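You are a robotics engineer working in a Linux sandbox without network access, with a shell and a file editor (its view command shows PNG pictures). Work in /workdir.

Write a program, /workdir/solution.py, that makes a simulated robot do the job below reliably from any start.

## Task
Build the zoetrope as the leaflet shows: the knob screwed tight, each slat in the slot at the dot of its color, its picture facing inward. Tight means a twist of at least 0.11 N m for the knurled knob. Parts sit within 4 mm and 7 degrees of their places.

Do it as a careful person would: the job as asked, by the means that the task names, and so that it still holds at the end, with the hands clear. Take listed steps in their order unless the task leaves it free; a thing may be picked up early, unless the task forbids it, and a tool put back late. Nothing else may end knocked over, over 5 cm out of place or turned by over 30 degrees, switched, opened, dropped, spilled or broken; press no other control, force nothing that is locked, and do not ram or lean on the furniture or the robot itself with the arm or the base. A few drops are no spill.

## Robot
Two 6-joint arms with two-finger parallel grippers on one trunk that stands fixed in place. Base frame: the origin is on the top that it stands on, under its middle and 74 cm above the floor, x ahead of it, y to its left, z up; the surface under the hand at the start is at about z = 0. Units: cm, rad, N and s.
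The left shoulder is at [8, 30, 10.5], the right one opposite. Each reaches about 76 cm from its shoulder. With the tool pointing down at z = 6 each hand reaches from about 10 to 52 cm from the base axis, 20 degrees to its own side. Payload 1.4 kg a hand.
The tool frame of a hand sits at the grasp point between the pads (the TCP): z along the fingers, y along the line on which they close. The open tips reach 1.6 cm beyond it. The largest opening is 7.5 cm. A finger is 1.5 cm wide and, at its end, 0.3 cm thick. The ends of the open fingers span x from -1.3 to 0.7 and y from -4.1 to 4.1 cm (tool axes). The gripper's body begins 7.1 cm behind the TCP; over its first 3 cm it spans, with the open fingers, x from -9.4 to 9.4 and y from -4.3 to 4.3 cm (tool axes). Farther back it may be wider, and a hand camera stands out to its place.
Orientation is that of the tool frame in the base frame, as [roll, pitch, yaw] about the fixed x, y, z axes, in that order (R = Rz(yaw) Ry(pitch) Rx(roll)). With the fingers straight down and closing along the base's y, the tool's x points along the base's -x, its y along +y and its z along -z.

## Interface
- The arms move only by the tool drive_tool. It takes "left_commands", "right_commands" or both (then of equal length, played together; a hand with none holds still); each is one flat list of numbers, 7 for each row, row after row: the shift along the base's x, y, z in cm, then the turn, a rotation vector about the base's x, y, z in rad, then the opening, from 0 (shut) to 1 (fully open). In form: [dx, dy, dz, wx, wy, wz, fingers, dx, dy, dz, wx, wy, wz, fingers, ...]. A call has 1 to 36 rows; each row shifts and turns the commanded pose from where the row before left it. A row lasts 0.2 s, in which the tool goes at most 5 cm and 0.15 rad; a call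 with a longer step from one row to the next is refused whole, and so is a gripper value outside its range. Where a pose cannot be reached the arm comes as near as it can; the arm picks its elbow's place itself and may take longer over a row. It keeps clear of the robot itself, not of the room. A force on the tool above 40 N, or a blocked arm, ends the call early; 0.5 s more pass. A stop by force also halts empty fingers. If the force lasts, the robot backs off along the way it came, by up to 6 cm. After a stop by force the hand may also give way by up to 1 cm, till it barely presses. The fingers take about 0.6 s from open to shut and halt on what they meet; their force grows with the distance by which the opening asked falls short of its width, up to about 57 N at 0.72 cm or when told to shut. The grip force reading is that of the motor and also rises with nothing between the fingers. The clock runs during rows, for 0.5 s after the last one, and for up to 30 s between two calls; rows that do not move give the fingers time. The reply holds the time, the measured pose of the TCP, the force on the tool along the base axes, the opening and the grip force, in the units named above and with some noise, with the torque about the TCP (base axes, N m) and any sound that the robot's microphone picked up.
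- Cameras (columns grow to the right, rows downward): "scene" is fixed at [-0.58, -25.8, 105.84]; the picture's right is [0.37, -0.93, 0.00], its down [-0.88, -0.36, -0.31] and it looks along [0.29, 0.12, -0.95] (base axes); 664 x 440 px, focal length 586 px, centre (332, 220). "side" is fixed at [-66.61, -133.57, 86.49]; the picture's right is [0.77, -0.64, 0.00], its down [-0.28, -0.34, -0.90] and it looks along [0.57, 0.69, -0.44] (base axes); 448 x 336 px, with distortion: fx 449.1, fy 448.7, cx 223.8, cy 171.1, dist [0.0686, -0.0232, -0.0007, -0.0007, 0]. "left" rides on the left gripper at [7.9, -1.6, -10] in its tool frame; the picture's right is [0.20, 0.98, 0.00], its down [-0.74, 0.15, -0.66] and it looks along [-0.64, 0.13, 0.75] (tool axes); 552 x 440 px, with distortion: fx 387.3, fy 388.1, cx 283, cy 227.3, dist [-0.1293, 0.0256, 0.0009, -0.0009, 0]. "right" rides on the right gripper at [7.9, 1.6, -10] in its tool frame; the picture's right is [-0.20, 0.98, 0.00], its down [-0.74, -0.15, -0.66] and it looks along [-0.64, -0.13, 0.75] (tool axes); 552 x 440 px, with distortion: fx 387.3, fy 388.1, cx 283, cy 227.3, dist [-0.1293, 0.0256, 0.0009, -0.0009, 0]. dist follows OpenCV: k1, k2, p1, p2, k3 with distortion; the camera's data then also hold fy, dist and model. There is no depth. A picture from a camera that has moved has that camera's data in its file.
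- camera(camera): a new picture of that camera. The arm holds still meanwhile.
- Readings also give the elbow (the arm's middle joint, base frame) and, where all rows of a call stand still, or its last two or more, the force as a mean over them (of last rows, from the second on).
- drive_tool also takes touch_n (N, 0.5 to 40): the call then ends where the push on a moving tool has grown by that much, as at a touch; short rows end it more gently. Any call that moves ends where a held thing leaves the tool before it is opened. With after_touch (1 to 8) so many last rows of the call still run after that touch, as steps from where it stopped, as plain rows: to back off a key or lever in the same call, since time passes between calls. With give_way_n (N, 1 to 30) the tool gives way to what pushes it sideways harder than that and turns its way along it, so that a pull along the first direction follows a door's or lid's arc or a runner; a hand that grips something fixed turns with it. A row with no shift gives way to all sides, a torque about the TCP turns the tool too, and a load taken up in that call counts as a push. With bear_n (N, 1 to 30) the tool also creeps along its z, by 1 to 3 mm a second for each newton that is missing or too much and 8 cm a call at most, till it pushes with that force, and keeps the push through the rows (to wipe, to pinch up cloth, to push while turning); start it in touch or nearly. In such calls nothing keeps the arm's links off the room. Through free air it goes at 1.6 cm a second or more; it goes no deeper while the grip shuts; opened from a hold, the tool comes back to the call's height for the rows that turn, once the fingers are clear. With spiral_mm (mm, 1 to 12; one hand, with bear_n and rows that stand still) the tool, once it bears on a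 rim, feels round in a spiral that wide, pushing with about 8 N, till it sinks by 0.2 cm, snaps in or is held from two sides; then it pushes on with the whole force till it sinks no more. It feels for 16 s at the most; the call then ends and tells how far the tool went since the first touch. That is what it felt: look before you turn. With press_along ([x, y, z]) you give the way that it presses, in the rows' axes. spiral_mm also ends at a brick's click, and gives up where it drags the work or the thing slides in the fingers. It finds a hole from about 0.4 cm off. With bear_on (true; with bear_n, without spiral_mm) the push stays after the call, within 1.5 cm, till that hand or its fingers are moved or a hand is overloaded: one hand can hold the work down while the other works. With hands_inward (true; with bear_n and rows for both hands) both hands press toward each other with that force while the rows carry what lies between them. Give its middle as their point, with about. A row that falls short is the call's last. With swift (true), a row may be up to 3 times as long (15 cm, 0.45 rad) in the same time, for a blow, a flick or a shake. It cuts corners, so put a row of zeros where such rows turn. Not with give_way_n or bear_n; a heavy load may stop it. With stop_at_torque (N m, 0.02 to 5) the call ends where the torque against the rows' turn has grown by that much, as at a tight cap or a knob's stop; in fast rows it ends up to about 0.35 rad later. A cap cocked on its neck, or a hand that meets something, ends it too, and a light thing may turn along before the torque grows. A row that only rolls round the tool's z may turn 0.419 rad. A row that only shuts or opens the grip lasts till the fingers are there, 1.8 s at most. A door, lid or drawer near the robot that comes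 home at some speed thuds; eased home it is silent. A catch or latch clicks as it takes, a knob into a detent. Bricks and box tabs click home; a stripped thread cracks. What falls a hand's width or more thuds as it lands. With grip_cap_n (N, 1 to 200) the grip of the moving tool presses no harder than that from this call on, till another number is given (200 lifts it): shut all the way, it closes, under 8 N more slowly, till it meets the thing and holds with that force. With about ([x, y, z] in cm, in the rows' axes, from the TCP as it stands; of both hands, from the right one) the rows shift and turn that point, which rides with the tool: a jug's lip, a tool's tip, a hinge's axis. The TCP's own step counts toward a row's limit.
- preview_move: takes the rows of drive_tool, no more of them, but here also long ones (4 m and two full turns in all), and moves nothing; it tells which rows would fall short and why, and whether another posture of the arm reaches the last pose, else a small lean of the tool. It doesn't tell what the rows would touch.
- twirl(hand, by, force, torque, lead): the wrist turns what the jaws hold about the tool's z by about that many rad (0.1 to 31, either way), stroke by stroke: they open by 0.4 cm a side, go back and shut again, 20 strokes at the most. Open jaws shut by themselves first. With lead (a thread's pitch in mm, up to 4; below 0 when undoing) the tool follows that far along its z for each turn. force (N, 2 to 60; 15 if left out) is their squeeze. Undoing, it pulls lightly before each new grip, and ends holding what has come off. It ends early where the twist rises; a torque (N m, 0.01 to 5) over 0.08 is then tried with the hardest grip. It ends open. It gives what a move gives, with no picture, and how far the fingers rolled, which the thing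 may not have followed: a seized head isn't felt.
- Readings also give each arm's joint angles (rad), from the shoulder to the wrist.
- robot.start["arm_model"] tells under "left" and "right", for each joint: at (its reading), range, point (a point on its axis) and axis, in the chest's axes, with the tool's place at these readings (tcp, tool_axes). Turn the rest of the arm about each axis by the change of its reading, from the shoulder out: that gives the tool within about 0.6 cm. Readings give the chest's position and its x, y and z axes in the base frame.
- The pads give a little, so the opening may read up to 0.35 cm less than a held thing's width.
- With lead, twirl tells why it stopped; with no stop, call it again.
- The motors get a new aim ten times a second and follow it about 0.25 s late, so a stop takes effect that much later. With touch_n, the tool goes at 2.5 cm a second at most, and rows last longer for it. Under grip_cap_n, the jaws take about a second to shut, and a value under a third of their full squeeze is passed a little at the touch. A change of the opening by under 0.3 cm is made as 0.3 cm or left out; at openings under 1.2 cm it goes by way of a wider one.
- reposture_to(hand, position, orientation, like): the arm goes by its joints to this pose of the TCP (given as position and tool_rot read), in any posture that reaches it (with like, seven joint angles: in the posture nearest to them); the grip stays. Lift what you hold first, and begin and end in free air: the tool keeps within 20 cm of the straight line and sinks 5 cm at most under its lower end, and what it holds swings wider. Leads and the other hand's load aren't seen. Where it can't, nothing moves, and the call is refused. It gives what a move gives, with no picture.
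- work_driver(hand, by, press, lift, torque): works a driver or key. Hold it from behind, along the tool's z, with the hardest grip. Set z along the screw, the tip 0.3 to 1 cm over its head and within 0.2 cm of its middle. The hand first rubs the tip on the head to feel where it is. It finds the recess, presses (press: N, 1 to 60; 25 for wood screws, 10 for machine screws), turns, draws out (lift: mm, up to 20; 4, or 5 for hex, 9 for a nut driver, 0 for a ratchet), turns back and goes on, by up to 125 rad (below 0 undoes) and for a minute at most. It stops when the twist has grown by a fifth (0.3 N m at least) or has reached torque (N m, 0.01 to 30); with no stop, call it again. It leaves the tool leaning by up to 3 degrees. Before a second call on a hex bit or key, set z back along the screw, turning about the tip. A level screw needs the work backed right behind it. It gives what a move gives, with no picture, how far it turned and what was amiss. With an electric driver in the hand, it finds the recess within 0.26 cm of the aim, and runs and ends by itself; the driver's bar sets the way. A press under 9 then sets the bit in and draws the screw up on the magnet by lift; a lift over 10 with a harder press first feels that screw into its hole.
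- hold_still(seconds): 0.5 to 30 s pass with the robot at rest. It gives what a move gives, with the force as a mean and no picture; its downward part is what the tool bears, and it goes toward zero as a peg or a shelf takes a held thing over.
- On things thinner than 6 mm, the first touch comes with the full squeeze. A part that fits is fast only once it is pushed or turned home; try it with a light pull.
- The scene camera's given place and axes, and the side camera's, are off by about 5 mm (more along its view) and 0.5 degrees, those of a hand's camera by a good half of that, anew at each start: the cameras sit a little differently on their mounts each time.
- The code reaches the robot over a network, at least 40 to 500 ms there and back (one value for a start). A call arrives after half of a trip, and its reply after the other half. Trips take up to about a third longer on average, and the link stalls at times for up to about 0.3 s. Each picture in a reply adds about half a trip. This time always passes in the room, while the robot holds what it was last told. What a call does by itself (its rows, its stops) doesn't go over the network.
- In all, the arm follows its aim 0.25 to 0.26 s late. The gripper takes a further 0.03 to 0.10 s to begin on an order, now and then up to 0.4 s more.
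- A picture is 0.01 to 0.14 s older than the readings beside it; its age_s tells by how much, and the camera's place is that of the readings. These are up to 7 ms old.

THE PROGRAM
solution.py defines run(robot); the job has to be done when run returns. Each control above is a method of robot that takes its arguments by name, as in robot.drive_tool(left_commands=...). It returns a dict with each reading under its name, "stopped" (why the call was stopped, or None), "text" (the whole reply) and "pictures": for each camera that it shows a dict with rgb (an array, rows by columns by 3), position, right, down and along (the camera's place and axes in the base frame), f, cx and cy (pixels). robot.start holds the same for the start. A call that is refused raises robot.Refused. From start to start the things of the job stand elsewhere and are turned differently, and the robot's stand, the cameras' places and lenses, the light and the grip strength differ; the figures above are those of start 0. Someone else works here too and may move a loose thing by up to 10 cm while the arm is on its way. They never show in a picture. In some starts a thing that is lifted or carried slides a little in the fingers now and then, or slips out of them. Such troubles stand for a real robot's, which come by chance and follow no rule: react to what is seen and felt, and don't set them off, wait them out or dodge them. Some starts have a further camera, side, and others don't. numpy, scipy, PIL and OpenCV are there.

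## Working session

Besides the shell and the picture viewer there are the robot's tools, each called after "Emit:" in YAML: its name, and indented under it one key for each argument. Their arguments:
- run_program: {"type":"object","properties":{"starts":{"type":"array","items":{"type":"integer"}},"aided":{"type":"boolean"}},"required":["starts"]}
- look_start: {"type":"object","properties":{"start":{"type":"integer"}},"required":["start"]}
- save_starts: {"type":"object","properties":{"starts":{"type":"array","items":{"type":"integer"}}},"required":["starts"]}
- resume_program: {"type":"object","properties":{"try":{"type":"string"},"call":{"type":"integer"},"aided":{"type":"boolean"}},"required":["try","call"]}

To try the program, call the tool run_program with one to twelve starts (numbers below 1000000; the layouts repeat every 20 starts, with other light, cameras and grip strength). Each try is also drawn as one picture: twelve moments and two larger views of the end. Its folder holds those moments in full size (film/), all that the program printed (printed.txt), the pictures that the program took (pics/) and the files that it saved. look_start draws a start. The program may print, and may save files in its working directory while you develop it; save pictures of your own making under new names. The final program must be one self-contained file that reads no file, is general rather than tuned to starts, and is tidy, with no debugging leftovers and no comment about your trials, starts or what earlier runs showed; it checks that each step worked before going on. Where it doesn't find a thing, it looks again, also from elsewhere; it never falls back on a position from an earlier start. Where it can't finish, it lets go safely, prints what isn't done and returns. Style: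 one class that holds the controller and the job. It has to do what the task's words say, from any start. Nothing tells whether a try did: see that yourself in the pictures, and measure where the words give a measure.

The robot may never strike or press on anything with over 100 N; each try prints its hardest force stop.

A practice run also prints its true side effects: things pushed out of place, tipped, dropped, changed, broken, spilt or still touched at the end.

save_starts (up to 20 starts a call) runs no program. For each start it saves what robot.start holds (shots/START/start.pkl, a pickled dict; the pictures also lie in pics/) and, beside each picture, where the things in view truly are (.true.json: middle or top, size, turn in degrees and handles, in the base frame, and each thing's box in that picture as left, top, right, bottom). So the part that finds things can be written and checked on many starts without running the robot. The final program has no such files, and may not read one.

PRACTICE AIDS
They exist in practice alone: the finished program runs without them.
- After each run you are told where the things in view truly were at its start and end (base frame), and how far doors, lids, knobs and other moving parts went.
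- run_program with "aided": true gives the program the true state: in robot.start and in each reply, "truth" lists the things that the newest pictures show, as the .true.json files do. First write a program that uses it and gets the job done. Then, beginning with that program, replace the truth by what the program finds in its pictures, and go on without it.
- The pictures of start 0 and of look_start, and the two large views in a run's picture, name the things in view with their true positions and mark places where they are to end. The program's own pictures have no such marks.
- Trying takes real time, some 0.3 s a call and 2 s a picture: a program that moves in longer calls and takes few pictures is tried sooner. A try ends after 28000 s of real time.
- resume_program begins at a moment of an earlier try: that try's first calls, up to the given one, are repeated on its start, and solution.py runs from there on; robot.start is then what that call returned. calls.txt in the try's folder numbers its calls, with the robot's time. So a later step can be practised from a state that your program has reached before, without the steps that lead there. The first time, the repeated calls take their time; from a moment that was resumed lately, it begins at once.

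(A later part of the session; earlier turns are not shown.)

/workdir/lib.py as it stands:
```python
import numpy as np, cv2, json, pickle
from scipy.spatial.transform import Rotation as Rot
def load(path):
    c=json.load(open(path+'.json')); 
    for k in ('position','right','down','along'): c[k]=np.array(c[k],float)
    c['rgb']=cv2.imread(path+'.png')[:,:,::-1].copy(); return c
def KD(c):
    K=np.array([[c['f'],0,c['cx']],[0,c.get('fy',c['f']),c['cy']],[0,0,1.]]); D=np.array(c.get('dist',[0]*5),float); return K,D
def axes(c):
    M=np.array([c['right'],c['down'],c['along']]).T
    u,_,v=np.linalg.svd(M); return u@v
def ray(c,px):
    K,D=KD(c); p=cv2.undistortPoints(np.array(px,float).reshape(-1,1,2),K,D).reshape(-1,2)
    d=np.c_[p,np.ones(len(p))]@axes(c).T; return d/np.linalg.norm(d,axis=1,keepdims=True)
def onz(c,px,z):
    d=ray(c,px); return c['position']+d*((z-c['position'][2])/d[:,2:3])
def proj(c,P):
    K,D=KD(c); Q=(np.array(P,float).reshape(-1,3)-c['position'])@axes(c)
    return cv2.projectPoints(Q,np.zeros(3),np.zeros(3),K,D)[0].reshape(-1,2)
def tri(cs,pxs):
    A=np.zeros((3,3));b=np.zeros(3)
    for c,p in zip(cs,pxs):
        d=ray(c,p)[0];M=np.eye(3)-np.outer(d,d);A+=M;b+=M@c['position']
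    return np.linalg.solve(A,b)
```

```bash
cd /workdir && cat src/c_job.py
```

```text
# ---------------------------------------------------------------- the job

WORK_X = 20.0
RIGHT_CLEAR, LEFT_CLEAR, SLAT_CLEAR = 13.0, 18.0, 20.5
SLAT_LEAN, SLAT_GRIP_HEIGHT = 21 * DEG, 8.4
SLAT_GRIP = np.array([0, 0.2, SLAT_GRIP_HEIGHT]), attitude(-90 * DEG, SLAT_LEAN)
WORK_AZIMUTH, DRAG_RANGE = 50 * DEG, (10 * DEG, 84 * DEG)
LOOSE = np.array([2, 2, 0.7, 0.06, 0.06, 0.1])
SMALL = np.array([1, 1, 0.25, 0.02, 0.02, 0.001])


class Mishap(Exception):
    """A step did not work, but may if it is tried again."""


class Zoetrope:
    def __init__(self, robot):
        self.robot = robot
        self.left, self.right = self.hands = [self.new_hand(name) for name in ("left", "right")]
        self.note(robot.start)
        self.foot = self.new_thing("foot", foot_model(), 0.0)
        self.bearing = self.new_thing("bearing", bearing_model(), TRAY_FLOOR, brass=True)
        self.knob = self.new_thing("knob", knob_model(), TRAY_FLOOR, brass=True)
        self.disc = self.new_thing("disc", disc_model(), TRAY_FLOOR + PLATE_THICKNESS, shape=disc_outline(),
                                   turns=np.arange(-180, 180, 6) * DEG)
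        self.tray = self.new_thing("slat tray", tray_model(range(10)), TRAY_FLOOR, turns=np.array([0, -4, 4]) * DEG)
        self.in_tray = {}
        self.seated = []

    def new_hand(self, name):
        """A hand's error is the tilt and the rise that take its readings to the truth."""
        start = self.robot.start
        chest = np.array(start["chest position"], float), rot(rotvec(np.array(start["chest axes"], float).T))
        view = make_view(start["pictures"][name])
        mount = compose(invert(self.read_pose(start, name)), (view.eye, view.axes))
        return Record(name=name, arm=arm_geometry(start["arm_model"][name], chest), read_mount=mount, mount=mount,
                      error=(np.eye(3), 0.0), opening=1.0)

    @staticmethod
    def new_thing(name, part, height, brass=False, shape=None, turns=(0.0,)):
        return Record(name=name, part=part, shape=shape, height=height, brass=brass, turns=turns, pose=None, errors={})

    # ------------------------------------------------------------ moving

    @staticmethod
    def read_pose(reply, name):
        return np.array(reply[name + "_position"], float), Rotation.from_euler("xyz", reply[name + "_tool_rot"]).as_matrix()

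    def note(self, reply):
        for hand in self.hands:
            hand.read = self.read_pose(reply, hand.name)
            hand.gap = reply[hand.name + "_opening"]
        return reply

    @staticmethod
    def tool(hand):
        return hand.read[0] + hand.error[1] * Z, hand.error[0] @ hand.read[1]

    def drive(self, hand, rows, **options):
        """Plays rows of shift and turn; tells why they were stopped, if they were."""
        for first in range(0, len(rows), 36):
            numbers = [float(n) for row in rows[first:first + 36] for n in (*row, hand.opening)]
            reply = self.note(self.robot.drive_tool(**{hand.name + "_commands": numbers}, **options))
            if reply["stopped"] or "out of reach" in reply["text"]:
                return reply["stopped"] or "out of reach"
        return None

    def move(self, hand, *goals, step=2.5, **options):
        """Takes the tool through the goals in straight lines."""
        rows = []
        start = last = hand.read
        for point, turn in goals:
            goal = point - hand.error[1] * Z, hand.error[0].T @ turn
            count = 1 + int(max(np.linalg.norm(goal[0] - start[0]) / step, np.linalg.norm(rotvec(goal[1] @ start[1].T)) / 0.1))
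            for k in range(count):
                pose = eased(hand.arm, between(start, goal, (k + 1) / count))
                row = np.r_[pose[0] - last[0], rotvec(pose[1] @ last[1].T)]
                pieces = 1 + int(np.linalg.norm(row[3:]) / 0.14)
                rows += [row / pieces] * pieces
                last = pose
            start = goal
        return self.drive(hand, rows, **options)

    def go(self, hand, *goals, **options):
        """A move that is meant to touch nothing."""
        stop = self.move(hand, *goals, **options)
        if stop:
            raise Mishap(f"the {hand.name} hand was stopped: {stop}")

    def rise(self, hand, height, **options):
        point, turn = self.tool(hand)
        if point[2] < height - 0.3:
            self.go(hand, (at_height(point, height), turn), **options)

    def travel(self, hand, goal, height):
        """Up to a clear height, across, and down to the goal."""
        point, turn = self.tool(hand)
        if apart((point, turn), goal) < 1.5:
            self.go(hand, goal)
        else:
            self.go(hand, (at_height(point, max(height, point[2])), turn),
                    (at_height(goal[0], max(height, goal[0][2])), goal[1]), goal)

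    def fingers(self, hand, gap, **options):
        hand.opening = gap / 7.5
        self.drive(hand, [np.zeros(6)] * 3, **options)

    def grasp(self, hand, width, **options):
        self.fingers(hand, 0, **options)
        self.check_hold(hand, width)

    @staticmethod
    def check_hold(hand, width):
        if not max(width - 0.45, 0.4 * width) < hand.gap < width + 0.3:
            raise Mishap(f"the {hand.name} hand holds nothing of the expected width")

    def downward(self, point, lean=0.0):
        """The right tool's attitude over a point, turned so that its camera clears the shoulder."""
        return attitude(bearing_of(point - self.right.arm.points[0]) - 35 * DEG, lean)

    def over(self, thing, height, back=0.0):
        turn = self.downward(thing.pose[0])
        return at_height(thing.pose[0], height) + back * turn[:, 0], turn

    def park(self, hand):
        side = 1 if hand is self.left else -1
        self.travel(hand, (hand.arm.points[0] * [1, 1, 0] + [24, side * 16, 19], attitude(side * 20 * DEG, 10 * DEG)), 19)

    # ------------------------------------------------------------ seeing

    def picture(self, camera):
        return make_view(self.robot.camera(camera=camera)["pictures"][camera])

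    def look(self, hand):
        view = self.picture(hand.name)
        hand.read = compose((view.eye, view.axes), invert(hand.read_mount))
        view.solids = []
        self.aim_view(hand, view)
        mask_solids(view)
        return view

    def aim_view(self, hand, view):
        tool = self.tool(hand)
        view.eye, view.axes = compose(tool, hand.mount)
        view.pivot = tool[0]
        view.solids = moved(finger_model(hand.gap), tool).solids

    def calibrate(self, hand):
        """Finds where the camera truly sits, from the fingers' outline against what passes behind them."""
        brightest = make_view(self.robot.start["pictures"][hand.name]).rgb
        part = finger_model(hand.gap)
        part.solids = part.solids[1:]
        for shift in (NONE, -6 * X, 6 * Y, -6 * Y + 4 * X):
            if shift.any():
                self.go(hand, shifted(self.tool(hand), shift))
            view = self.picture(hand.name)
            view.rgb = brightest = np.where((view.rgb.sum(2) > brightest.sum(2))[..., None], view.rgb, brightest)
            view.tone = tone(cv2.GaussianBlur(view.rgb, (0, 0), 0.8))
            view.eye, view.axes = hand.read_mount
            start = max((search(view, part, upright(z * Z), 0.9, 0.06) for z in np.arange(-0.8, 0.81, 0.1)),
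                        key=lambda found: found[0])[1]
            found = fit(view, part, upright(NONE), [0.3] * 3 + [0.005] * 3, (5, 3, 2), start)
            if found.share > 0.8:
                hand.mount = compose(invert(found.pose), hand.read_mount)
                return
        raise Mishap(f"the {hand.name} camera doesn't see its fingers clearly")

    def rough_place(self, view, thing, around, reach):
        """The best match of the thing's probes near a pose: (score, pose)."""
        if thing.shape is None:
            score, pose = search(view, thing.part, around, reach, 0.35, thing.turns)
        else:
            _, pose = search(view, thing.shape, around, reach, 0.5)
            score, pose = search(view, thing.part, pose, 1.3, 0.3, thing.turns)
        return score, pose

    def exact_place(self, view, thing, rough):
        if thing.brass:
            start = fit(brass_only(view), thing.part, rough, SMALL, (16, 10, 6, 5)).pose
            return fit(view, thing.part, rough, SMALL, (2, 2), start)
        point, turn = fit(view, thing.part, rough, LOOSE, (14, 10, 6, 5), pivot=view.pivot).pose
        ahead = unit(at_height(point - view.eye, 0))
        tilts = [a * np.cross(Z, ahead) for a in (0, 0.022, -0.022, 0.045, -0.045)] + [0.03 * ahead, -0.03 * ahead]
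        return best(fit(view, thing.part, rough, LOOSE, (4, 3, 2, 2), (point, rot(tilt) @ turn), view.pivot) for tilt in tilts)

    def sight(self, hand, thing, reach=2.5, view=None):
        """Finds the thing near where it was, in the hand's picture. Large things also show the hand's error."""
        view = view or self.look(hand)
        found = self.exact_place(view, thing, thing.pose)
        if found.share < 0.7:
            found = best([found, self.exact_place(view, thing, self.rough_place(view, thing, thing.pose, reach)[1])])
        if found.share < 0.5 or found.count < 25:
            return False
        point, turn = found.pose
        if thing.brass:
            twin = self.knob if thing is self.bearing else self.bearing
            if self.exact_place(view, twin, upright(at_height(point, thing.height))).share > found.share:
                return False
        else:
            tilt = swing(turn[:, 2], Z)
            point, turn = view.pivot + tilt @ (point - view.pivot), tilt @ turn
            hand.error = tilt @ hand.error[0], hand.error[1] + thing.height - point[2]
            point = at_height(point, thing.height)
            self.aim_view(hand, view)
        thing.pose = upright(point, bearing_of(turn[:, 0]))
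        thing.errors[hand.name] = hand.error
        return True

    def candidates(self, view, hand, thing):
        """Likely places of the thing within the hand's reach, best first."""
        base = hand.arm.points[0]
        tiles = [upright([base[0] + x, base[1] + y, thing.height]) for x in (9, 21, 33) for y in range(-30, 31, 12)]
        found = sorted((self.rough_place(view, thing, tile, 6.2) for tile in tiles), key=lambda result: -result[0])
        best = []
        for score, pose in found:
            if score > 0.33 and 10 < apart(pose, [base]) < 48 and all(apart(pose, other) > 4 for other in best):
                best.append(pose)
        return best[:2]

    def viewpoint(self, thing, aside=0.0):
        if thing is self.tray:
            return compose(thing.pose, (np.array([aside, 11.0, 17.0]), attitude(-90 * DEG - aside * 3 * DEG, 8 * DEG)))
        return self.over(thing, RIGHT_CLEAR, back=2.0)

    def survey_views(self, hand):
        """Pictures of the hand's side of the table, from one place after another."""
        yield self.picture("scene")
        yield self.look(hand)
        base = hand.arm.points[0]
        inward = 1 if hand is self.right else -1
        for azimuth in np.array([35, 0, -35, 65]) * inward * DEG:
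            point = at_height(base + rot(azimuth * Z) @ (22 * X), 20)
            self.travel(hand, (point, attitude(azimuth - 20 * DEG, 10 * DEG)), 20)
            yield self.look(hand)
            yield self.picture("scene")

    def find(self, hand, thing):
        """Brings the hand to where its camera sees the thing, searching for it if need be."""
        height = RIGHT_CLEAR if hand is self.right else LEFT_CLEAR

        def confirmed():
            hand.error = thing.errors.get(hand.name, hand.error)
            self.travel(hand, self.viewpoint(thing), height)
            return self.sight(hand, thing, 3.5)

        if thing.pose is not None and confirmed():
            return
        for view in self.survey_views(hand):
            for thing.pose in self.candidates(view, hand, thing):
                if confirmed():
                    return
        raise Mishap(f"the {thing.name} was not found")

    def home_in(self, hand, thing, stance, tolerance, **options):
        """Goes to a stance that depends on the thing's pose, till the picture shows the tool there."""
        for _ in range(4):
            self.go(hand, stance(), **options)
            if not self.sight(hand, thing):
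                raise Mishap(f"the {thing.name} is not where it was")
            if apart(self.tool(hand), stance()) < tolerance:
                return

    # ------------------------------------------------------------ foot, bearing, disc and knob

    def prepare(self):
        for hand in self.hands:
            self.park(hand)
            self.calibrate(hand)
        self.find(self.left, self.tray)
        self.sort_slats()
        self.park(self.left)

    def pick(self, thing, width, height, gap):
        """Takes a round thing with the right hand, the tool on its axis."""
        hand = self.right
        hand.opening = gap / 7.5
        self.find(hand, thing)
        top = SPINDLE_TIP if thing is self.foot else height
        self.home_in(hand, thing, lambda: self.over(thing, top + 2.5), 0.4)
        self.home_in(hand, thing, lambda: self.over(thing, height), 0.12, touch_n=12)
        self.grasp(hand, width)
        return compose(invert(self.tool(hand)), thing.pose)

    def place_foot(self):
        """Sets the foot where both hands can work on it."""
        hand = self.right
        goal = upright([WORK_X, min(self.tray.pose[0][1] - TRAY_HALF_WIDTH - 9, -7), 0])
        self.find(hand, self.foot)
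        if apart(self.foot.pose, goal) > 1.5:
            self.pick(self.foot, 0.81, 6.0, 4.0)
            point, turn = self.tool(hand)
            self.go(hand, (point + 1.8 * Z, turn), step=0.6)
            self.check_hold(hand, 0.81)
            self.go(hand, (at_height(goal[0], point[2] + 1.3), turn), step=1.2)
            self.check_hold(hand, 0.81)
            self.move(hand, (at_height(goal[0], point[2] - 0.2), turn), step=0.4)
            self.foot.pose = upright(at_height(self.tool(hand)[0], 0))
            self.fingers(hand, 4.0)
            self.rise(hand, RIGHT_CLEAR)
            self.foot.errors.clear()
            self.find(hand, self.foot)
            if apart(self.foot.pose, goal) > 2.5:
                raise Mishap("the foot is not at the work place")

    def held_pose(self, hand, view, thing, grip):
        """Where the held brass part truly is in the hand; it may have slid."""
        prior = compose(self.tool(hand), grip)
        spread = [0.15, 0.15, 0.4, 0.03, 0.03, 0.001]
        start = fit(brass_only(view), thing.part, prior, spread, (20, 14, 10, 6, 5)).pose
        found = fit(view, thing.part, prior, spread, (2, 2), start)
        return compose(invert(self.tool(hand)), found.pose) if found.share > 0.5 else grip

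    def carrying(self, grip, axis, height):
        """The right tool's pose that holds its part upright over a thing."""
        turn = self.downward(axis.pose[0])
        turn = swing(turn @ grip[1][:, 2], Z) @ turn
        return at_height(axis.pose[0], height) - turn @ grip[0], turn

    def held_height(self, hand, grip):
        return compose(self.tool(hand), grip)[0][2]

    def line_up(self, grip, axis, height, width):
        """Brings the held part over the spindle, steering by the picture of the thing that is on its axis."""
        hand = self.right
        hand.error = axis.errors[hand.name]
        self.travel(hand, self.carrying(grip, axis, height + 1.5), RIGHT_CLEAR + 1)
        self.check_hold(hand, width)

    def lower(self, grip, axis, seat, width):
        """Lowers the held part to its seat, feeling round for the hole where it is held up."""
        hand = self.right
        for _ in range(3):
            point, turn = self.tool(hand)
            touched = self.move(hand, (point - (self.held_height(hand, grip) - seat + 0.5) * Z, turn), step=0.5, touch_n=8)
            self.check_hold(hand, width)
            if self.held_height(hand, grip) < seat + 0.3:
                return touched
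            self.drive(hand, [np.zeros(6)] * 2, bear_n=8, spiral_mm=6)
        raise Mishap("a part doesn't go onto the spindle")

    def mount_bearing(self):
        hand, bearing, foot = self.right, self.bearing, self.foot
        self.find(hand, self.disc)
        bearing.errors.setdefault(hand.name, hand.error)
        grip = self.pick(bearing, 2.5, TRAY_FLOOR + 1.9, 4.8)
        self.rise(hand, 5)
        grip = self.held_pose(hand, self.look(hand), bearing, grip)
        self.line_up(grip, foot, SPINDLE_TIP, 2.5)
        for _ in range(4):
            view = self.look(hand)
            grip = self.held_pose(hand, view, bearing, grip)
            view.solids += moved(model(solids=[post(1.35, 0, 1.5)]), compose(self.tool(hand), grip)).solids
            if not self.sight(hand, foot, view=view):
                raise Mishap("the foot is not where it was")
            goal = self.carrying(grip, foot, SPINDLE_TIP + 0.4)
            if np.linalg.norm(goal[0] - self.tool(hand)[0]) < 0.3 and apart(goal, self.tool(hand)) < 0.1:
                break
            self.go(hand, goal)
        self.lower(grip, foot, COLLAR_TOP, 2.5)
        self.fingers(hand, 4.8)
        self.rise(hand, RIGHT_CLEAR)
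        foot.part = joined(foot.part, model(solids=[post(1.3, COLLAR_TOP, COLLAR_TOP + BEARING_HEIGHT)]))
        bearing.pose = shifted(foot.pose, COLLAR_TOP * Z)
        self.home_in(hand, foot, lambda: self.over(foot, SPINDLE_TIP + 3.0), 0.3)

    def mount_disc(self):
        hand, disc, foot = self.right, self.disc, self.foot
        grip = self.pick(disc, 3.35, TRAY_FLOOR + 2.6, 5.5)
        self.rise(hand, 6)
        self.line_up(grip, foot, SPINDLE_TIP + PLATE_THICKNESS, 3.35)
        found = fit(self.look(hand), disc.part, compose(self.tool(hand), grip), [0.2, 0.2, 0.5, 0.03, 0.03, 0.05], (14, 10, 6, 3, 2))
        if found.share > 0.5:
            grip = compose(invert(self.tool(hand)), found.pose)
        for _ in range(3):
            goal = self.carrying(grip, foot, SPINDLE_TIP + PLATE_THICKNESS + 0.4)
            self.go(hand, goal)
            if apart(goal, self.tool(hand)) < 0.08:
                break
        self.lower(grip, foot, MOUNTED_PLATE, 3.35)
        disc.pose = upright(at_height(foot.pose[0], MOUNTED_PLATE), bearing_of(compose(self.tool(hand), grip)[1][:, 0]))
        disc.height, disc.errors = MOUNTED_PLATE, dict(foot.errors)
        self.fingers(hand, 5.5)
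        self.rise(hand, RIGHT_CLEAR)
        self.find(hand, disc)

    def mount_knob(self):
        hand, knob, disc = self.right, self.knob, self.disc
        knob.errors.setdefault(hand.name, self.bearing.errors[hand.name])
        grip = self.pick(knob, 2.6, TRAY_FLOOR + 1.9, 4.8)
        self.rise(hand, 5)
        grip = self.held_pose(hand, self.look(hand), knob, grip)
        self.line_up(grip, disc, SPINDLE_TIP, 2.6)
        for _ in range(4):
            view = self.look(hand)
            view.solids += moved(model(solids=[post(1.4, 0, 2.1)]), compose(self.tool(hand), grip)).solids
            if not self.sight(hand, disc, view=view):
                raise Mishap("the disc is not where it was")
            goal = self.carrying(grip, disc, SPINDLE_TIP + 0.4)
            if np.linalg.norm(goal[0] - self.tool(hand)[0]) < 0.3 and apart(goal, self.tool(hand)) < 0.1:
                break
            self.go(hand, goal)
        self.lower(grip, disc, SPINDLE_TIP - 0.55, 2.6)
        for _ in range(6):
            reply = self.note(self.robot.twirl(hand=hand.name, by=20, force=15, torque=0.16, lead=1.0))
            if reply["stopped"]:
                break
        self.fingers(hand, 5.5)
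        self.rise(hand, RIGHT_CLEAR)
        disc.part = disc_model(with_knob=True)
        self.find(hand, disc)

    def azimuth(self, colour):
        return wrap(bearing_of(self.disc.pose[1][:, 0]) + SLOT_ANGLE[colour])

    def turn_by_hub(self):
        """Turns the bare disc till the first slot faces the left arm."""
        hand, disc = self.right, self.disc
        for _ in range(5):
            self.find(hand, disc)
            needed = wrap(WORK_AZIMUTH - self.azimuth(LEAFLET_ORDER[0]))
            if abs(needed) < 6 * DEG:
                self.park(hand)
                return
            angle = np.clip(needed, -100 * DEG, 100 * DEG)
            point, turn = self.over(disc, MOUNTED_PLATE + 2.9)
            turn = rot((35 * DEG - angle / 2) * Z) @ turn
            self.fingers(hand, 5.5)
            self.home_in(hand, disc, lambda: (at_height(disc.pose[0], RIGHT_CLEAR - 1), turn), 0.4)
            self.home_in(hand, disc, lambda: (at_height(disc.pose[0], point[2]), turn), 0.15, touch_n=12)
            self.grasp(hand, 3.35, grip_cap_n=20)
            self.go(hand, (self.tool(hand)[0], rot(angle * Z) @ turn))
            disc.pose = disc.pose[0], rot(angle * Z) @ disc.pose[1]
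            self.fingers(hand, 5.5, grip_cap_n=200)
            self.rise(hand, RIGHT_CLEAR)
        raise Mishap("the disc doesn't turn")

    # ------------------------------------------------------------ slats

    def sort_slats(self):
        """Tells which colour stands in which socket of the tray."""
        hand, tray = self.left, self.tray
        scores = np.zeros((len(TRAY_SOCKETS), len(COLOURS)))
        for aside in (5, -7):
            self.travel(hand, self.viewpoint(tray, aside), LEFT_CLEAR)
            view = self.look(hand)
            if not self.sight(hand, tray, view=view):
                raise Mishap("the slat tray is not where it was")
            sockets = [compose(tray.pose, upright(spot)) for spot in TRAY_SOCKETS]
            grey = np.median(pixels(view.tone, project(view, probes_in_sight(view, tray.part, tray.pose)[:, 1])), axis=0)
            fingers = view.solids
            for k, socket in enumerate(sockets):
                view.solids = fingers + [moved(standing_slat(), other).solids[0] for other in sockets if other is not socket]
                scores[k] += colour_match(view, socket, grey, np.linspace(-7, 7, 21) * DEG)
        colours = linear_sum_assignment(-scores)[1]
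        self.in_tray = {list(COLOURS)[colour]: k for k, colour in enumerate(colours)}
        return scores

    def socket(self, colour):
        return compose(self.tray.pose, upright(TRAY_SOCKETS[self.in_tray[colour]]))

    def slot(self, colour):
        return compose(self.disc.pose, slot_pose(colour))

    def take_slat(self, colour):
        hand, tray = self.left, self.tray
        hand.opening = 3.6 / 7.5
        hand.error = tray.errors[hand.name]

        def stance(above):
            return shifted(compose(self.socket(colour), SLAT_GRIP), above * Z)

        self.travel(hand, stance(4.5), LEFT_CLEAR)
        if not self.sight(hand, tray):
            self.find(hand, tray)
        self.home_in(hand, tray, lambda: stance(4.2), 0.3)
        self.home_in(hand, tray, lambda: stance(0), 0.15, touch_n=12)
        grip = compose(invert(self.tool(hand)), self.socket(colour))
        self.grasp(hand, 0.4)
        self.go(hand, shifted(self.tool(hand), 2.2 * Z), step=0.6)
        del self.in_tray[colour]
        tray.part = tray_model(self.in_tray.values())
        return grip[0] * [1, 0, 1], swing(grip[1][:, 0], -Y if grip[1][1, 0] < 0 else Y) @ grip[1]

    def insert_slat(self, colour, grip):
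        hand, disc = self.left, self.disc
        hand.error = disc.errors.get(hand.name, hand.error)

        def stance(out, above):
            return compose(compose(self.slot(colour), upright([out, 0, above])), invert(grip))

        self.travel(hand, stance(2.5, SOCKET_HEIGHT + 1.5), SLAT_CLEAR)
        self.check_hold(hand, 0.4)
        self.home_in(hand, disc, lambda: stance(1.5, SOCKET_HEIGHT + 1.2), 0.5)
        for _ in range(5):
            self.home_in(hand, disc, lambda: stance(0, SOCKET_HEIGHT + 0.6), 0.08)
            self.move(hand, shifted(self.tool(hand), -(SOCKET_HEIGHT + 1.0) * Z), step=0.4, touch_n=8)
            if self.held_height(hand, grip) < MOUNTED_PLATE + 0.5:
                self.seated.append(colour)
                disc.part = disc_model(self.seated, True)
                return
        raise Mishap(f"the {colour} slat doesn't go into its slot")

    def drag(self, angle):
        """Turns the disc by the seated slat that the left hand holds."""
        hand, disc = self.left, self.disc
        axis = upright(disc.pose[0])
        local = compose(invert(axis), shifted(self.tool(hand), 0.15 * Z))
        count = 1 + int(abs(angle) / (5 * DEG))
        self.go(hand, *[compose(upright(axis[0], angle * (k + 1) / count), local) for k in range(count)])
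        disc.pose = disc.pose[0], rot(angle * Z) @ disc.pose[1]

    def release_slat(self):
        hand = self.left
        self.fingers(hand, 2.0)
        self.rise(hand, LEFT_CLEAR)

    def bring_round(self, colour, held):
        """Turns the disc, by the seated slats, till this colour's slot is at the work place."""
        hand, disc = self.left, self.disc
        for _ in range(6):
            needed = wrap(WORK_AZIMUTH - self.azimuth(colour))
            if held is None:
                if abs(needed) < 12 * DEG:
                    return
                within = [c for c in self.seated if DRAG_RANGE[0] + 3 * DEG < self.azimuth(c) < DRAG_RANGE[1] + 5 * DEG]
                held = (min if self.way_round(colour) > 0 else max)(within, key=self.azimuth)
                hand.opening = 2.8 / 7.5
                self.travel(hand, shifted(compose(self.slot(held), SLAT_GRIP), 4.2 * Z), LEFT_CLEAR)
                self.home_in(hand, disc, lambda: shifted(compose(self.slot(held), SLAT_GRIP), 4.0 * Z), 0.3)
                self.home_in(hand, disc, lambda: compose(self.slot(held), SLAT_GRIP), 0.15, touch_n=12)
                self.grasp(hand, 0.4)
            now = self.azimuth(held)
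            self.drag(np.clip(now + self.way_round(colour), *DRAG_RANGE) - now)
            self.release_slat()
            held = None
        raise Mishap("the disc doesn't turn")

    def way_round(self, colour):
        """The turn that brings a slot to the work place, in a direction in which slats keep coming to hand."""
        short = wrap(WORK_AZIMUTH - self.azimuth(colour))
        for angle in (short, short - np.sign(short) * 2 * np.pi):
            if all(any(DRAG_RANGE[0] <= wrap(self.azimuth(c) + share * angle) <= DRAG_RANGE[1] + 5 * DEG for c in self.seated)
                   for share in np.linspace(0, 1, 30)):
                return angle
        return short

    def mount_slat(self, colour):
        self.insert_slat(colour, self.take_slat(colour))
        following = [c for c in LEAFLET_ORDER if c not in self.seated]
        if following:
            self.bring_round(following[0], colour)
        else:
            self.release_slat()

    # ------------------------------------------------------------ the whole job

    def steps(self):
        return [("finding the slats", self.prepare), ("placing the foot", self.place_foot),
                ("mounting the bearing", self.mount_bearing), ("mounting the disc", self.mount_disc),
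                ("screwing on the knob", self.mount_knob), ("turning the disc", self.turn_by_hub),
                *[(f"mounting the {c} slat", lambda c=c: self.mount_slat(c)) for c in LEAFLET_ORDER]]

    def run(self):
        for name, step in self.steps():
            step()
        self.park(self.left)


def run(robot):
    Zoetrope(robot).run()
```

```bash
cd /workdir && cat src/z_dev.py build.sh M.py fv.py; ls; ls -d */ | head -50
```

```text
# ======== dev harness
import pickle, sys, traceback, time
np.set_printoptions(precision=2, suppress=True, linewidth=200)
LOG = open('log.txt', 'w'); FITS = []; S = Record(call=0, t=0, truth={}, truths=[], shots=[])
def log(*a): print(f'[{S.call} t{S.t:.0f}]', *a, file=LOG, flush=True)
def caller(n=2):
    f = sys._getframe(n); out = []
    while f and len(out) < 4:
        if f.f_code.co_name not in ('<lambda>', 'drive', 'move', 'go', 'run', 'method', 'exact_place', '<genexpr>'): out.append(f.f_code.co_name)
        f = f.f_back
    return '<'.join(out[:3])
class Spy:
    def __init__(s, robot): s.r = robot; s.start = robot.start; s.Refused = robot.Refused; s.tr(robot.start)
    def tr(s, r):
        t = r.get('truth')
        if t:
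            S.truth.update({x['name']: x for x in t}); S.truths.append((S.call, t))
    def __getattr__(s, n):
        def method(**kw):
            r = getattr(s.r, n)(**kw); S.call += 1; S.t = r.get('t', S.t); s.tr(r)
            if n == 'camera': S.shots.append(S.call)
            if 't' in r:
                h = kw.get('hand') or ('left' if 'left_commands' in kw else 'right')
                rows = np.array(kw.get(h + '_commands', [0] * 7)).reshape(-1, 7)
                extra = [l for l in r['text'].split('\n') if not l.startswith(('t:', 'left_', 'right_', 'chest', 'left joints allow', 'right joints allow', 'truth'))]
                log(n if n != 'drive_tool' else '', h[0], caller(), len(rows), 'd', rows[:, :3].sum(0), 'p', r[h + '_position'], 'F', r[h + '_wrist_force'], 'o', r[h + '_opening'],
                    {k: v for k, v in kw.items() if 'commands' not in k} or '', extra or '', r['stopped'] or '')
            return r
        return method
_fit = fit; _make_view = make_view
def make_view(picture):
    v = _make_view(picture); v.call = S.call; return v
def fit(view, part, prior, spread, reaches, start=None, pivot=None):
    r = _fit(view, part, prior, spread, reaches, start, pivot); d = compose(invert(prior), r.pose)
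    r.index = len(FITS); FITS.append(dict(call=view.call, who=caller(), view={k: v for k, v in vars(view).items() if k not in ('rgb', 'tone', 'free')}, part=part, prior=prior, spread=spread, reaches=reaches, start=start, pivot=pivot, result=r))
    if tuple(reaches) not in ((4, 3, 2, 2), (14, 10, 6, 5), (16, 10, 6, 5), (20, 14, 10, 6, 5)): log('    fit', len(FITS) - 1, 'pic', view.call, caller(), 'p', r.pose[0], 'd', d[0], (rotvec(d[1]) / DEG).round(1), 'share %.2f' % r.share, r.count)
    return r
class Dev(Zoetrope):
    def exact_place(self, view, thing, rough):
        r = super().exact_place(view, thing, rough); d = compose(invert(rough), r.pose)
        if not thing.brass: log('    fit', r.index, 'pic', view.call, thing.name, 'p', r.pose[0], 'd', d[0], (rotvec(d[1]) / DEG).round(1), 'share %.2f' % r.share, r.count, 'merit %.0f' % r.merit)
        return r
    def sort_slats(self):
        sc = super().sort_slats(); want = ['teal','pink','yellow','purple','red','white','green','brown','blue','orange']
        log('SORT', [self.in_tray[c] for c in want] == list(range(10)), '\n', sc[:, [list(COLOURS).index(c) for c in want]])
    def sight(self, hand, thing, *a, **k):
        ok = super().sight(hand, thing, *a, **k)
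        log('  sight', thing.name, ok, thing.pose[0], 'yaw %.1f' % (bearing_of(thing.pose[1][:, 0]) / DEG), 'err', (rotvec(hand.error[0]) / DEG).round(1), '%.2f' % hand.error[1], 'tool', self.tool(hand)[0]); return ok
    def steps(self):
        def wrapped(name, step):
            def f():
                log('=====', name); step(); LOG.flush()
            return f
        return [(n, wrapped(n, s)) for n, s in super().steps()][:UPTO]
#EXTRA
def run(robot):
    job = None
    try:
        job = Dev(Spy(robot)); job.run()
    except Exception:
        log(traceback.format_exc()); print('EXC', traceback.format_exc().splitlines()[-1])
    pickle.dump(dict(fits=FITS, truths=S.truths, shots=S.shots), open('fits.pkl', 'wb'))
#!/bin/bash
# build.sh [upto] [extra.py]   |  build.sh final
cd /workdir
cat src/a_core.py src/b_kit.py src/c_job.py > solution.py
if [ "$1" != final ]; then
  echo "UPTO = ${1:-99}" >> solution.py
  if [ -n "$2" ]; then sed -e "/^#EXTRA/r $2" src/z_dev.py >> solution.py; else cat src/z_dev.py >> solution.py; fi
fi
python3 -c "import ast;ast.parse(open('/workdir/solution.py').read())"
import glob
for f in sorted(glob.glob('/workdir/src/[abc]_*.py')): exec(compile(open(f).read(),f,'exec'))
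"""fv.py RUN fit,fit,.. [scale] [cols] [crop]"""
import sys,glob,pickle,os
import M
from M import *
from lib import load
from draw import overlay,sheet
np.set_printoptions(precision=2,suppress=True,linewidth=200)
def rundir(r): return r if os.path.isdir(str(r)) else sorted(glob.glob(f'/workdir/runs/{r}*'))[0]
class Run:
    def __init__(s,r):
        s.d=rundir(r); D=pickle.load(open(s.d+'/fits.pkl','rb')); s.fits=D['fits']; s.truths=D['truths']; s.D=D
        fs=sorted((f[:-4] for f in glob.glob(s.d+'/pics/*.png') if not os.path.basename(f).startswith('000_')),key=lambda f:int(os.path.basename(f).split('_')[0]))
        calls=D.get('shots') or [int(l.split()[0]) for l in open(s.d+'/calls.txt') if 'camera' in l]; s.pics=dict(zip(calls[::-1],fs[::-1]))
        s.off=D.get('offset',0)
    def view(s,i,mask=True):
        f=s.fits[i]; v=make_view(load(s.pics[f['call']+s.off])); vars(v).update(f['view'])
        if mask and v.solids: mask_solids(v)
        return v
    def truth(s,call):
        T={}
        for c,t in s.truths:
            if c<=call: T.update({x['name']:x for x in t})
        return T
if __name__=='__main__':
    R=Run(sys.argv[1]); sc=float(sys.argv[3]) if len(sys.argv)>3 else 1.5; cols=int(sys.argv[4]) if len(sys.argv)>4 else 2
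    crop=tuple(map(int,sys.argv[5].split('x'))) if len(sys.argv)>5 else None
    sheet('v/a.png',[overlay(M,R.view(int(i)),R.fits[int(i)]['part'],R.fits[int(i)]['result'].pose,sc,crop,text=f'fit {i}') for i in sys.argv[2].split(',')],cols)
M.py
base.py
build.sh
data.py
draw.py
fv.py
geo.py
kin.py
lib.py
model0.py
mont.py
pic.py
pics
runs
shots
solution.py
src
start0
t_brass.py
t_coarse.py
t_dims.py
t_disc.py
t_fing.py
t_fing2.py
t_foot.py
t_foot2.py
t_reach.py
t_reach2.py
v
vis.py
x_truthsort.py
pics/
runs/
shots/
src/
start0/
v/
```

```bash
cd /workdir && cat lib.py draw.py mont.py t_brass.py x_truthsort.py; ls runs; du -sh runs; df -h /workdir | tail -1
```

```text
import numpy as np, cv2, json, pickle
from scipy.spatial.transform import Rotation as Rot
def load(path):
    c=json.load(open(path+'.json')); 
    for k in ('position','right','down','along'): c[k]=np.array(c[k],float)
    c['rgb']=cv2.imread(path+'.png')[:,:,::-1].copy(); return c
def KD(c):
    K=np.array([[c['f'],0,c['cx']],[0,c.get('fy',c['f']),c['cy']],[0,0,1.]]); D=np.array(c.get('dist',[0]*5),float); return K,D
def axes(c):
    M=np.array([c['right'],c['down'],c['along']]).T
    u,_,v=np.linalg.svd(M); return u@v
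def ray(c,px):
    K,D=KD(c); p=cv2.undistortPoints(np.array(px,float).reshape(-1,1,2),K,D).reshape(-1,2)
    d=np.c_[p,np.ones(len(p))]@axes(c).T; return d/np.linalg.norm(d,axis=1,keepdims=True)
def onz(c,px,z):
    d=ray(c,px); return c['position']+d*((z-c['position'][2])/d[:,2:3])
def proj(c,P):
    K,D=KD(c); Q=(np.array(P,float).reshape(-1,3)-c['position'])@axes(c)
    return cv2.projectPoints(Q,np.zeros(3),np.zeros(3),K,D)[0].reshape(-1,2)
def tri(cs,pxs):
    A=np.zeros((3,3));b=np.zeros(3)
    for c,p in zip(cs,pxs):
        d=ray(c,p)[0];M=np.eye(3)-np.outer(d,d);A+=M;b+=M@c['position']
    return np.linalg.solve(A,b)
import cv2,numpy as np
def overlay(M,view,part,pose,scale=2,crop=None,rot=True,text=''):
    im=cv2.resize((np.clip(view.rgb/255,0,1)**.75*255).astype(np.uint8)[:,:,::-1],None,fx=scale,fy=scale,interpolation=cv2.INTER_CUBIC)
    pairs=list(zip(part,pose)) if isinstance(part,list) else [(part,pose)]
    allsp=[]
    for part,pose in pairs:
        e,sp,n=M.edges_in_sight(view,part,pose)
        if not len(e): continue
        off,st=M.edge_offsets(view,sp,n,e[:,3],2); allsp.append(sp)
        for s,o,t in zip(sp,off,st):
            cv2.circle(im,tuple(np.round(((s+.5)*scale-.5)*8).astype(int)),8,(0,255,0) if t>0 and abs(o)<1.2 else (0,0,255),-1,cv2.LINE_AA,3)
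    if crop and allsp:
        sp=np.vstack(allsp); c=(sp.min(0)+sp.max(0))/2*scale; w,h=crop
        x0=int(np.clip(c[0]-w/2,0,im.shape[1]-w)); y0=int(np.clip(c[1]-h/2,0,im.shape[0]-h)); im=im[y0:y0+h,x0:x0+w]
    if rot: im=im[::-1,::-1]
    im=im.copy(); cv2.putText(im,text,(4,16),0,.5,(0,255,255),1); return im
def sheet(out,ims,cols):
    H=max(i.shape[0] for i in ims);W=max(i.shape[1] for i in ims)
    ims=[cv2.copyMakeBorder(i,0,H-i.shape[0],0,W-i.shape[1],0) for i in ims]
    while len(ims)%cols: ims.append(np.zeros_like(ims[0]))
    cv2.imwrite(out,np.vstack([np.hstack(ims[i:i+cols]) for i in range(0,len(ims),cols)]))
import sys,cv2,numpy as np
def mont(out,paths,cols=2,scale=1.,rot=False):
    ims=[]
    for p in paths:
        im=cv2.imread(p) if isinstance(p,str) else p
        if rot: im=im[::-1,::-1].copy()
        im=cv2.resize(im,None,fx=scale,fy=scale,interpolation=cv2.INTER_CUBIC if scale>1 else cv2.INTER_AREA)
        if isinstance(p,str): cv2.putText(im,p.split('/')[-1][:-4],(4,16),0,.5,(0,255,255),1)
        ims.append(im)
    H=max(i.shape[0] for i in ims);W=max(i.shape[1] for i in ims)
    ims=[cv2.copyMakeBorder(i,0,H-i.shape[0],0,W-i.shape[1],0) for i in ims]
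    while len(ims)%cols: ims.append(np.zeros_like(ims[0]))
    cv2.imwrite(out,np.vstack([np.hstack(ims[i:i+cols]) for i in range(0,len(ims),cols)]))
if __name__=='__main__':
    mont(sys.argv[1],sys.argv[5:],int(sys.argv[2]),float(sys.argv[3]),sys.argv[4]=='r')
from fv import *
def brass_items(runs):
    out=[]
    for r in runs:
        R=Run(r); seen=set(); T0=R.truth(0)
        for i,f in enumerate(R.fits):
            if f['reaches']==(2,2) and f['who'].startswith('sight') and f['call'] not in seen and f['result'].share>.65:
                seen.add(f['call']); p=f['result'].pose[0]; d={n:np.linalg.norm(p[:2]-T0[n]['centre'][:2]) for n in('brass bearing','knurled knob')}; n=min(d,key=d.get)
                if d[n]<3: out.append((r,i,n,R.view(i),upright(at_height(p,.4)),f['result'].pose))
    return out
if __name__=='__main__':
    from t_dims import bundle,bearing,knob
    I=brass_items([f'010_start{s}' for s in(0,1,2,4)]+['009'])
    for name,build,d,fx in(('brass bearing',bearing,dict(r=1.28,h=1.42,c=.055,hole=.52),('c',)),('knurled knob',knob,dict(r=1.3,h=1.45,top=2.1,p=1.),('p',))):
        it=[(x[3],x[4],[1,1,.1,.02,.02,.01],None) for x in I if x[2]==name]; rs=bundle(build,d,it,fixed=fx,its=4)
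        print([(round(i[0].pivot[2]),round(r.pose[0][2],2),round(r.share,2)) for i,r in zip(it,rs)])
    ims=[]
    for name in('brass bearing','knurled knob'):
        for x in [x for x in I if x[2]==name][::2][:10]:
            c=project(x[3],x[5][0]+.7*Z); h=int(900/np.linalg.norm(x[3].eye-x[5][0])); im=cv2.getRectSubPix(x[3].rgb,(2*h,2*h),tuple(c)).astype(np.uint8)[::-1,::-1,::-1]; ims.append(cv2.resize(im,(170,170),interpolation=cv2.INTER_CUBIC))
        while len(ims)%10: ims.append(ims[0]*0)
    sheet('v/a.png',ims,10)
def sort_slats(self):
    self.in_tray = dict(zip(['teal','pink','yellow','purple','red','white','green','brown','blue','orange'], range(10)))
Dev.sort_slats = sort_slats
002_start0
003_start0
004_start0
005_start0
006_start0
007_start1
007_start2
007_start3
007_start4
007_start5
007_start6
008_start0
009_start0
010_start0
010_start1
010_start2
010_start4
273M	runs
/dev/vda        252G  1.8G   80G   3% /
```

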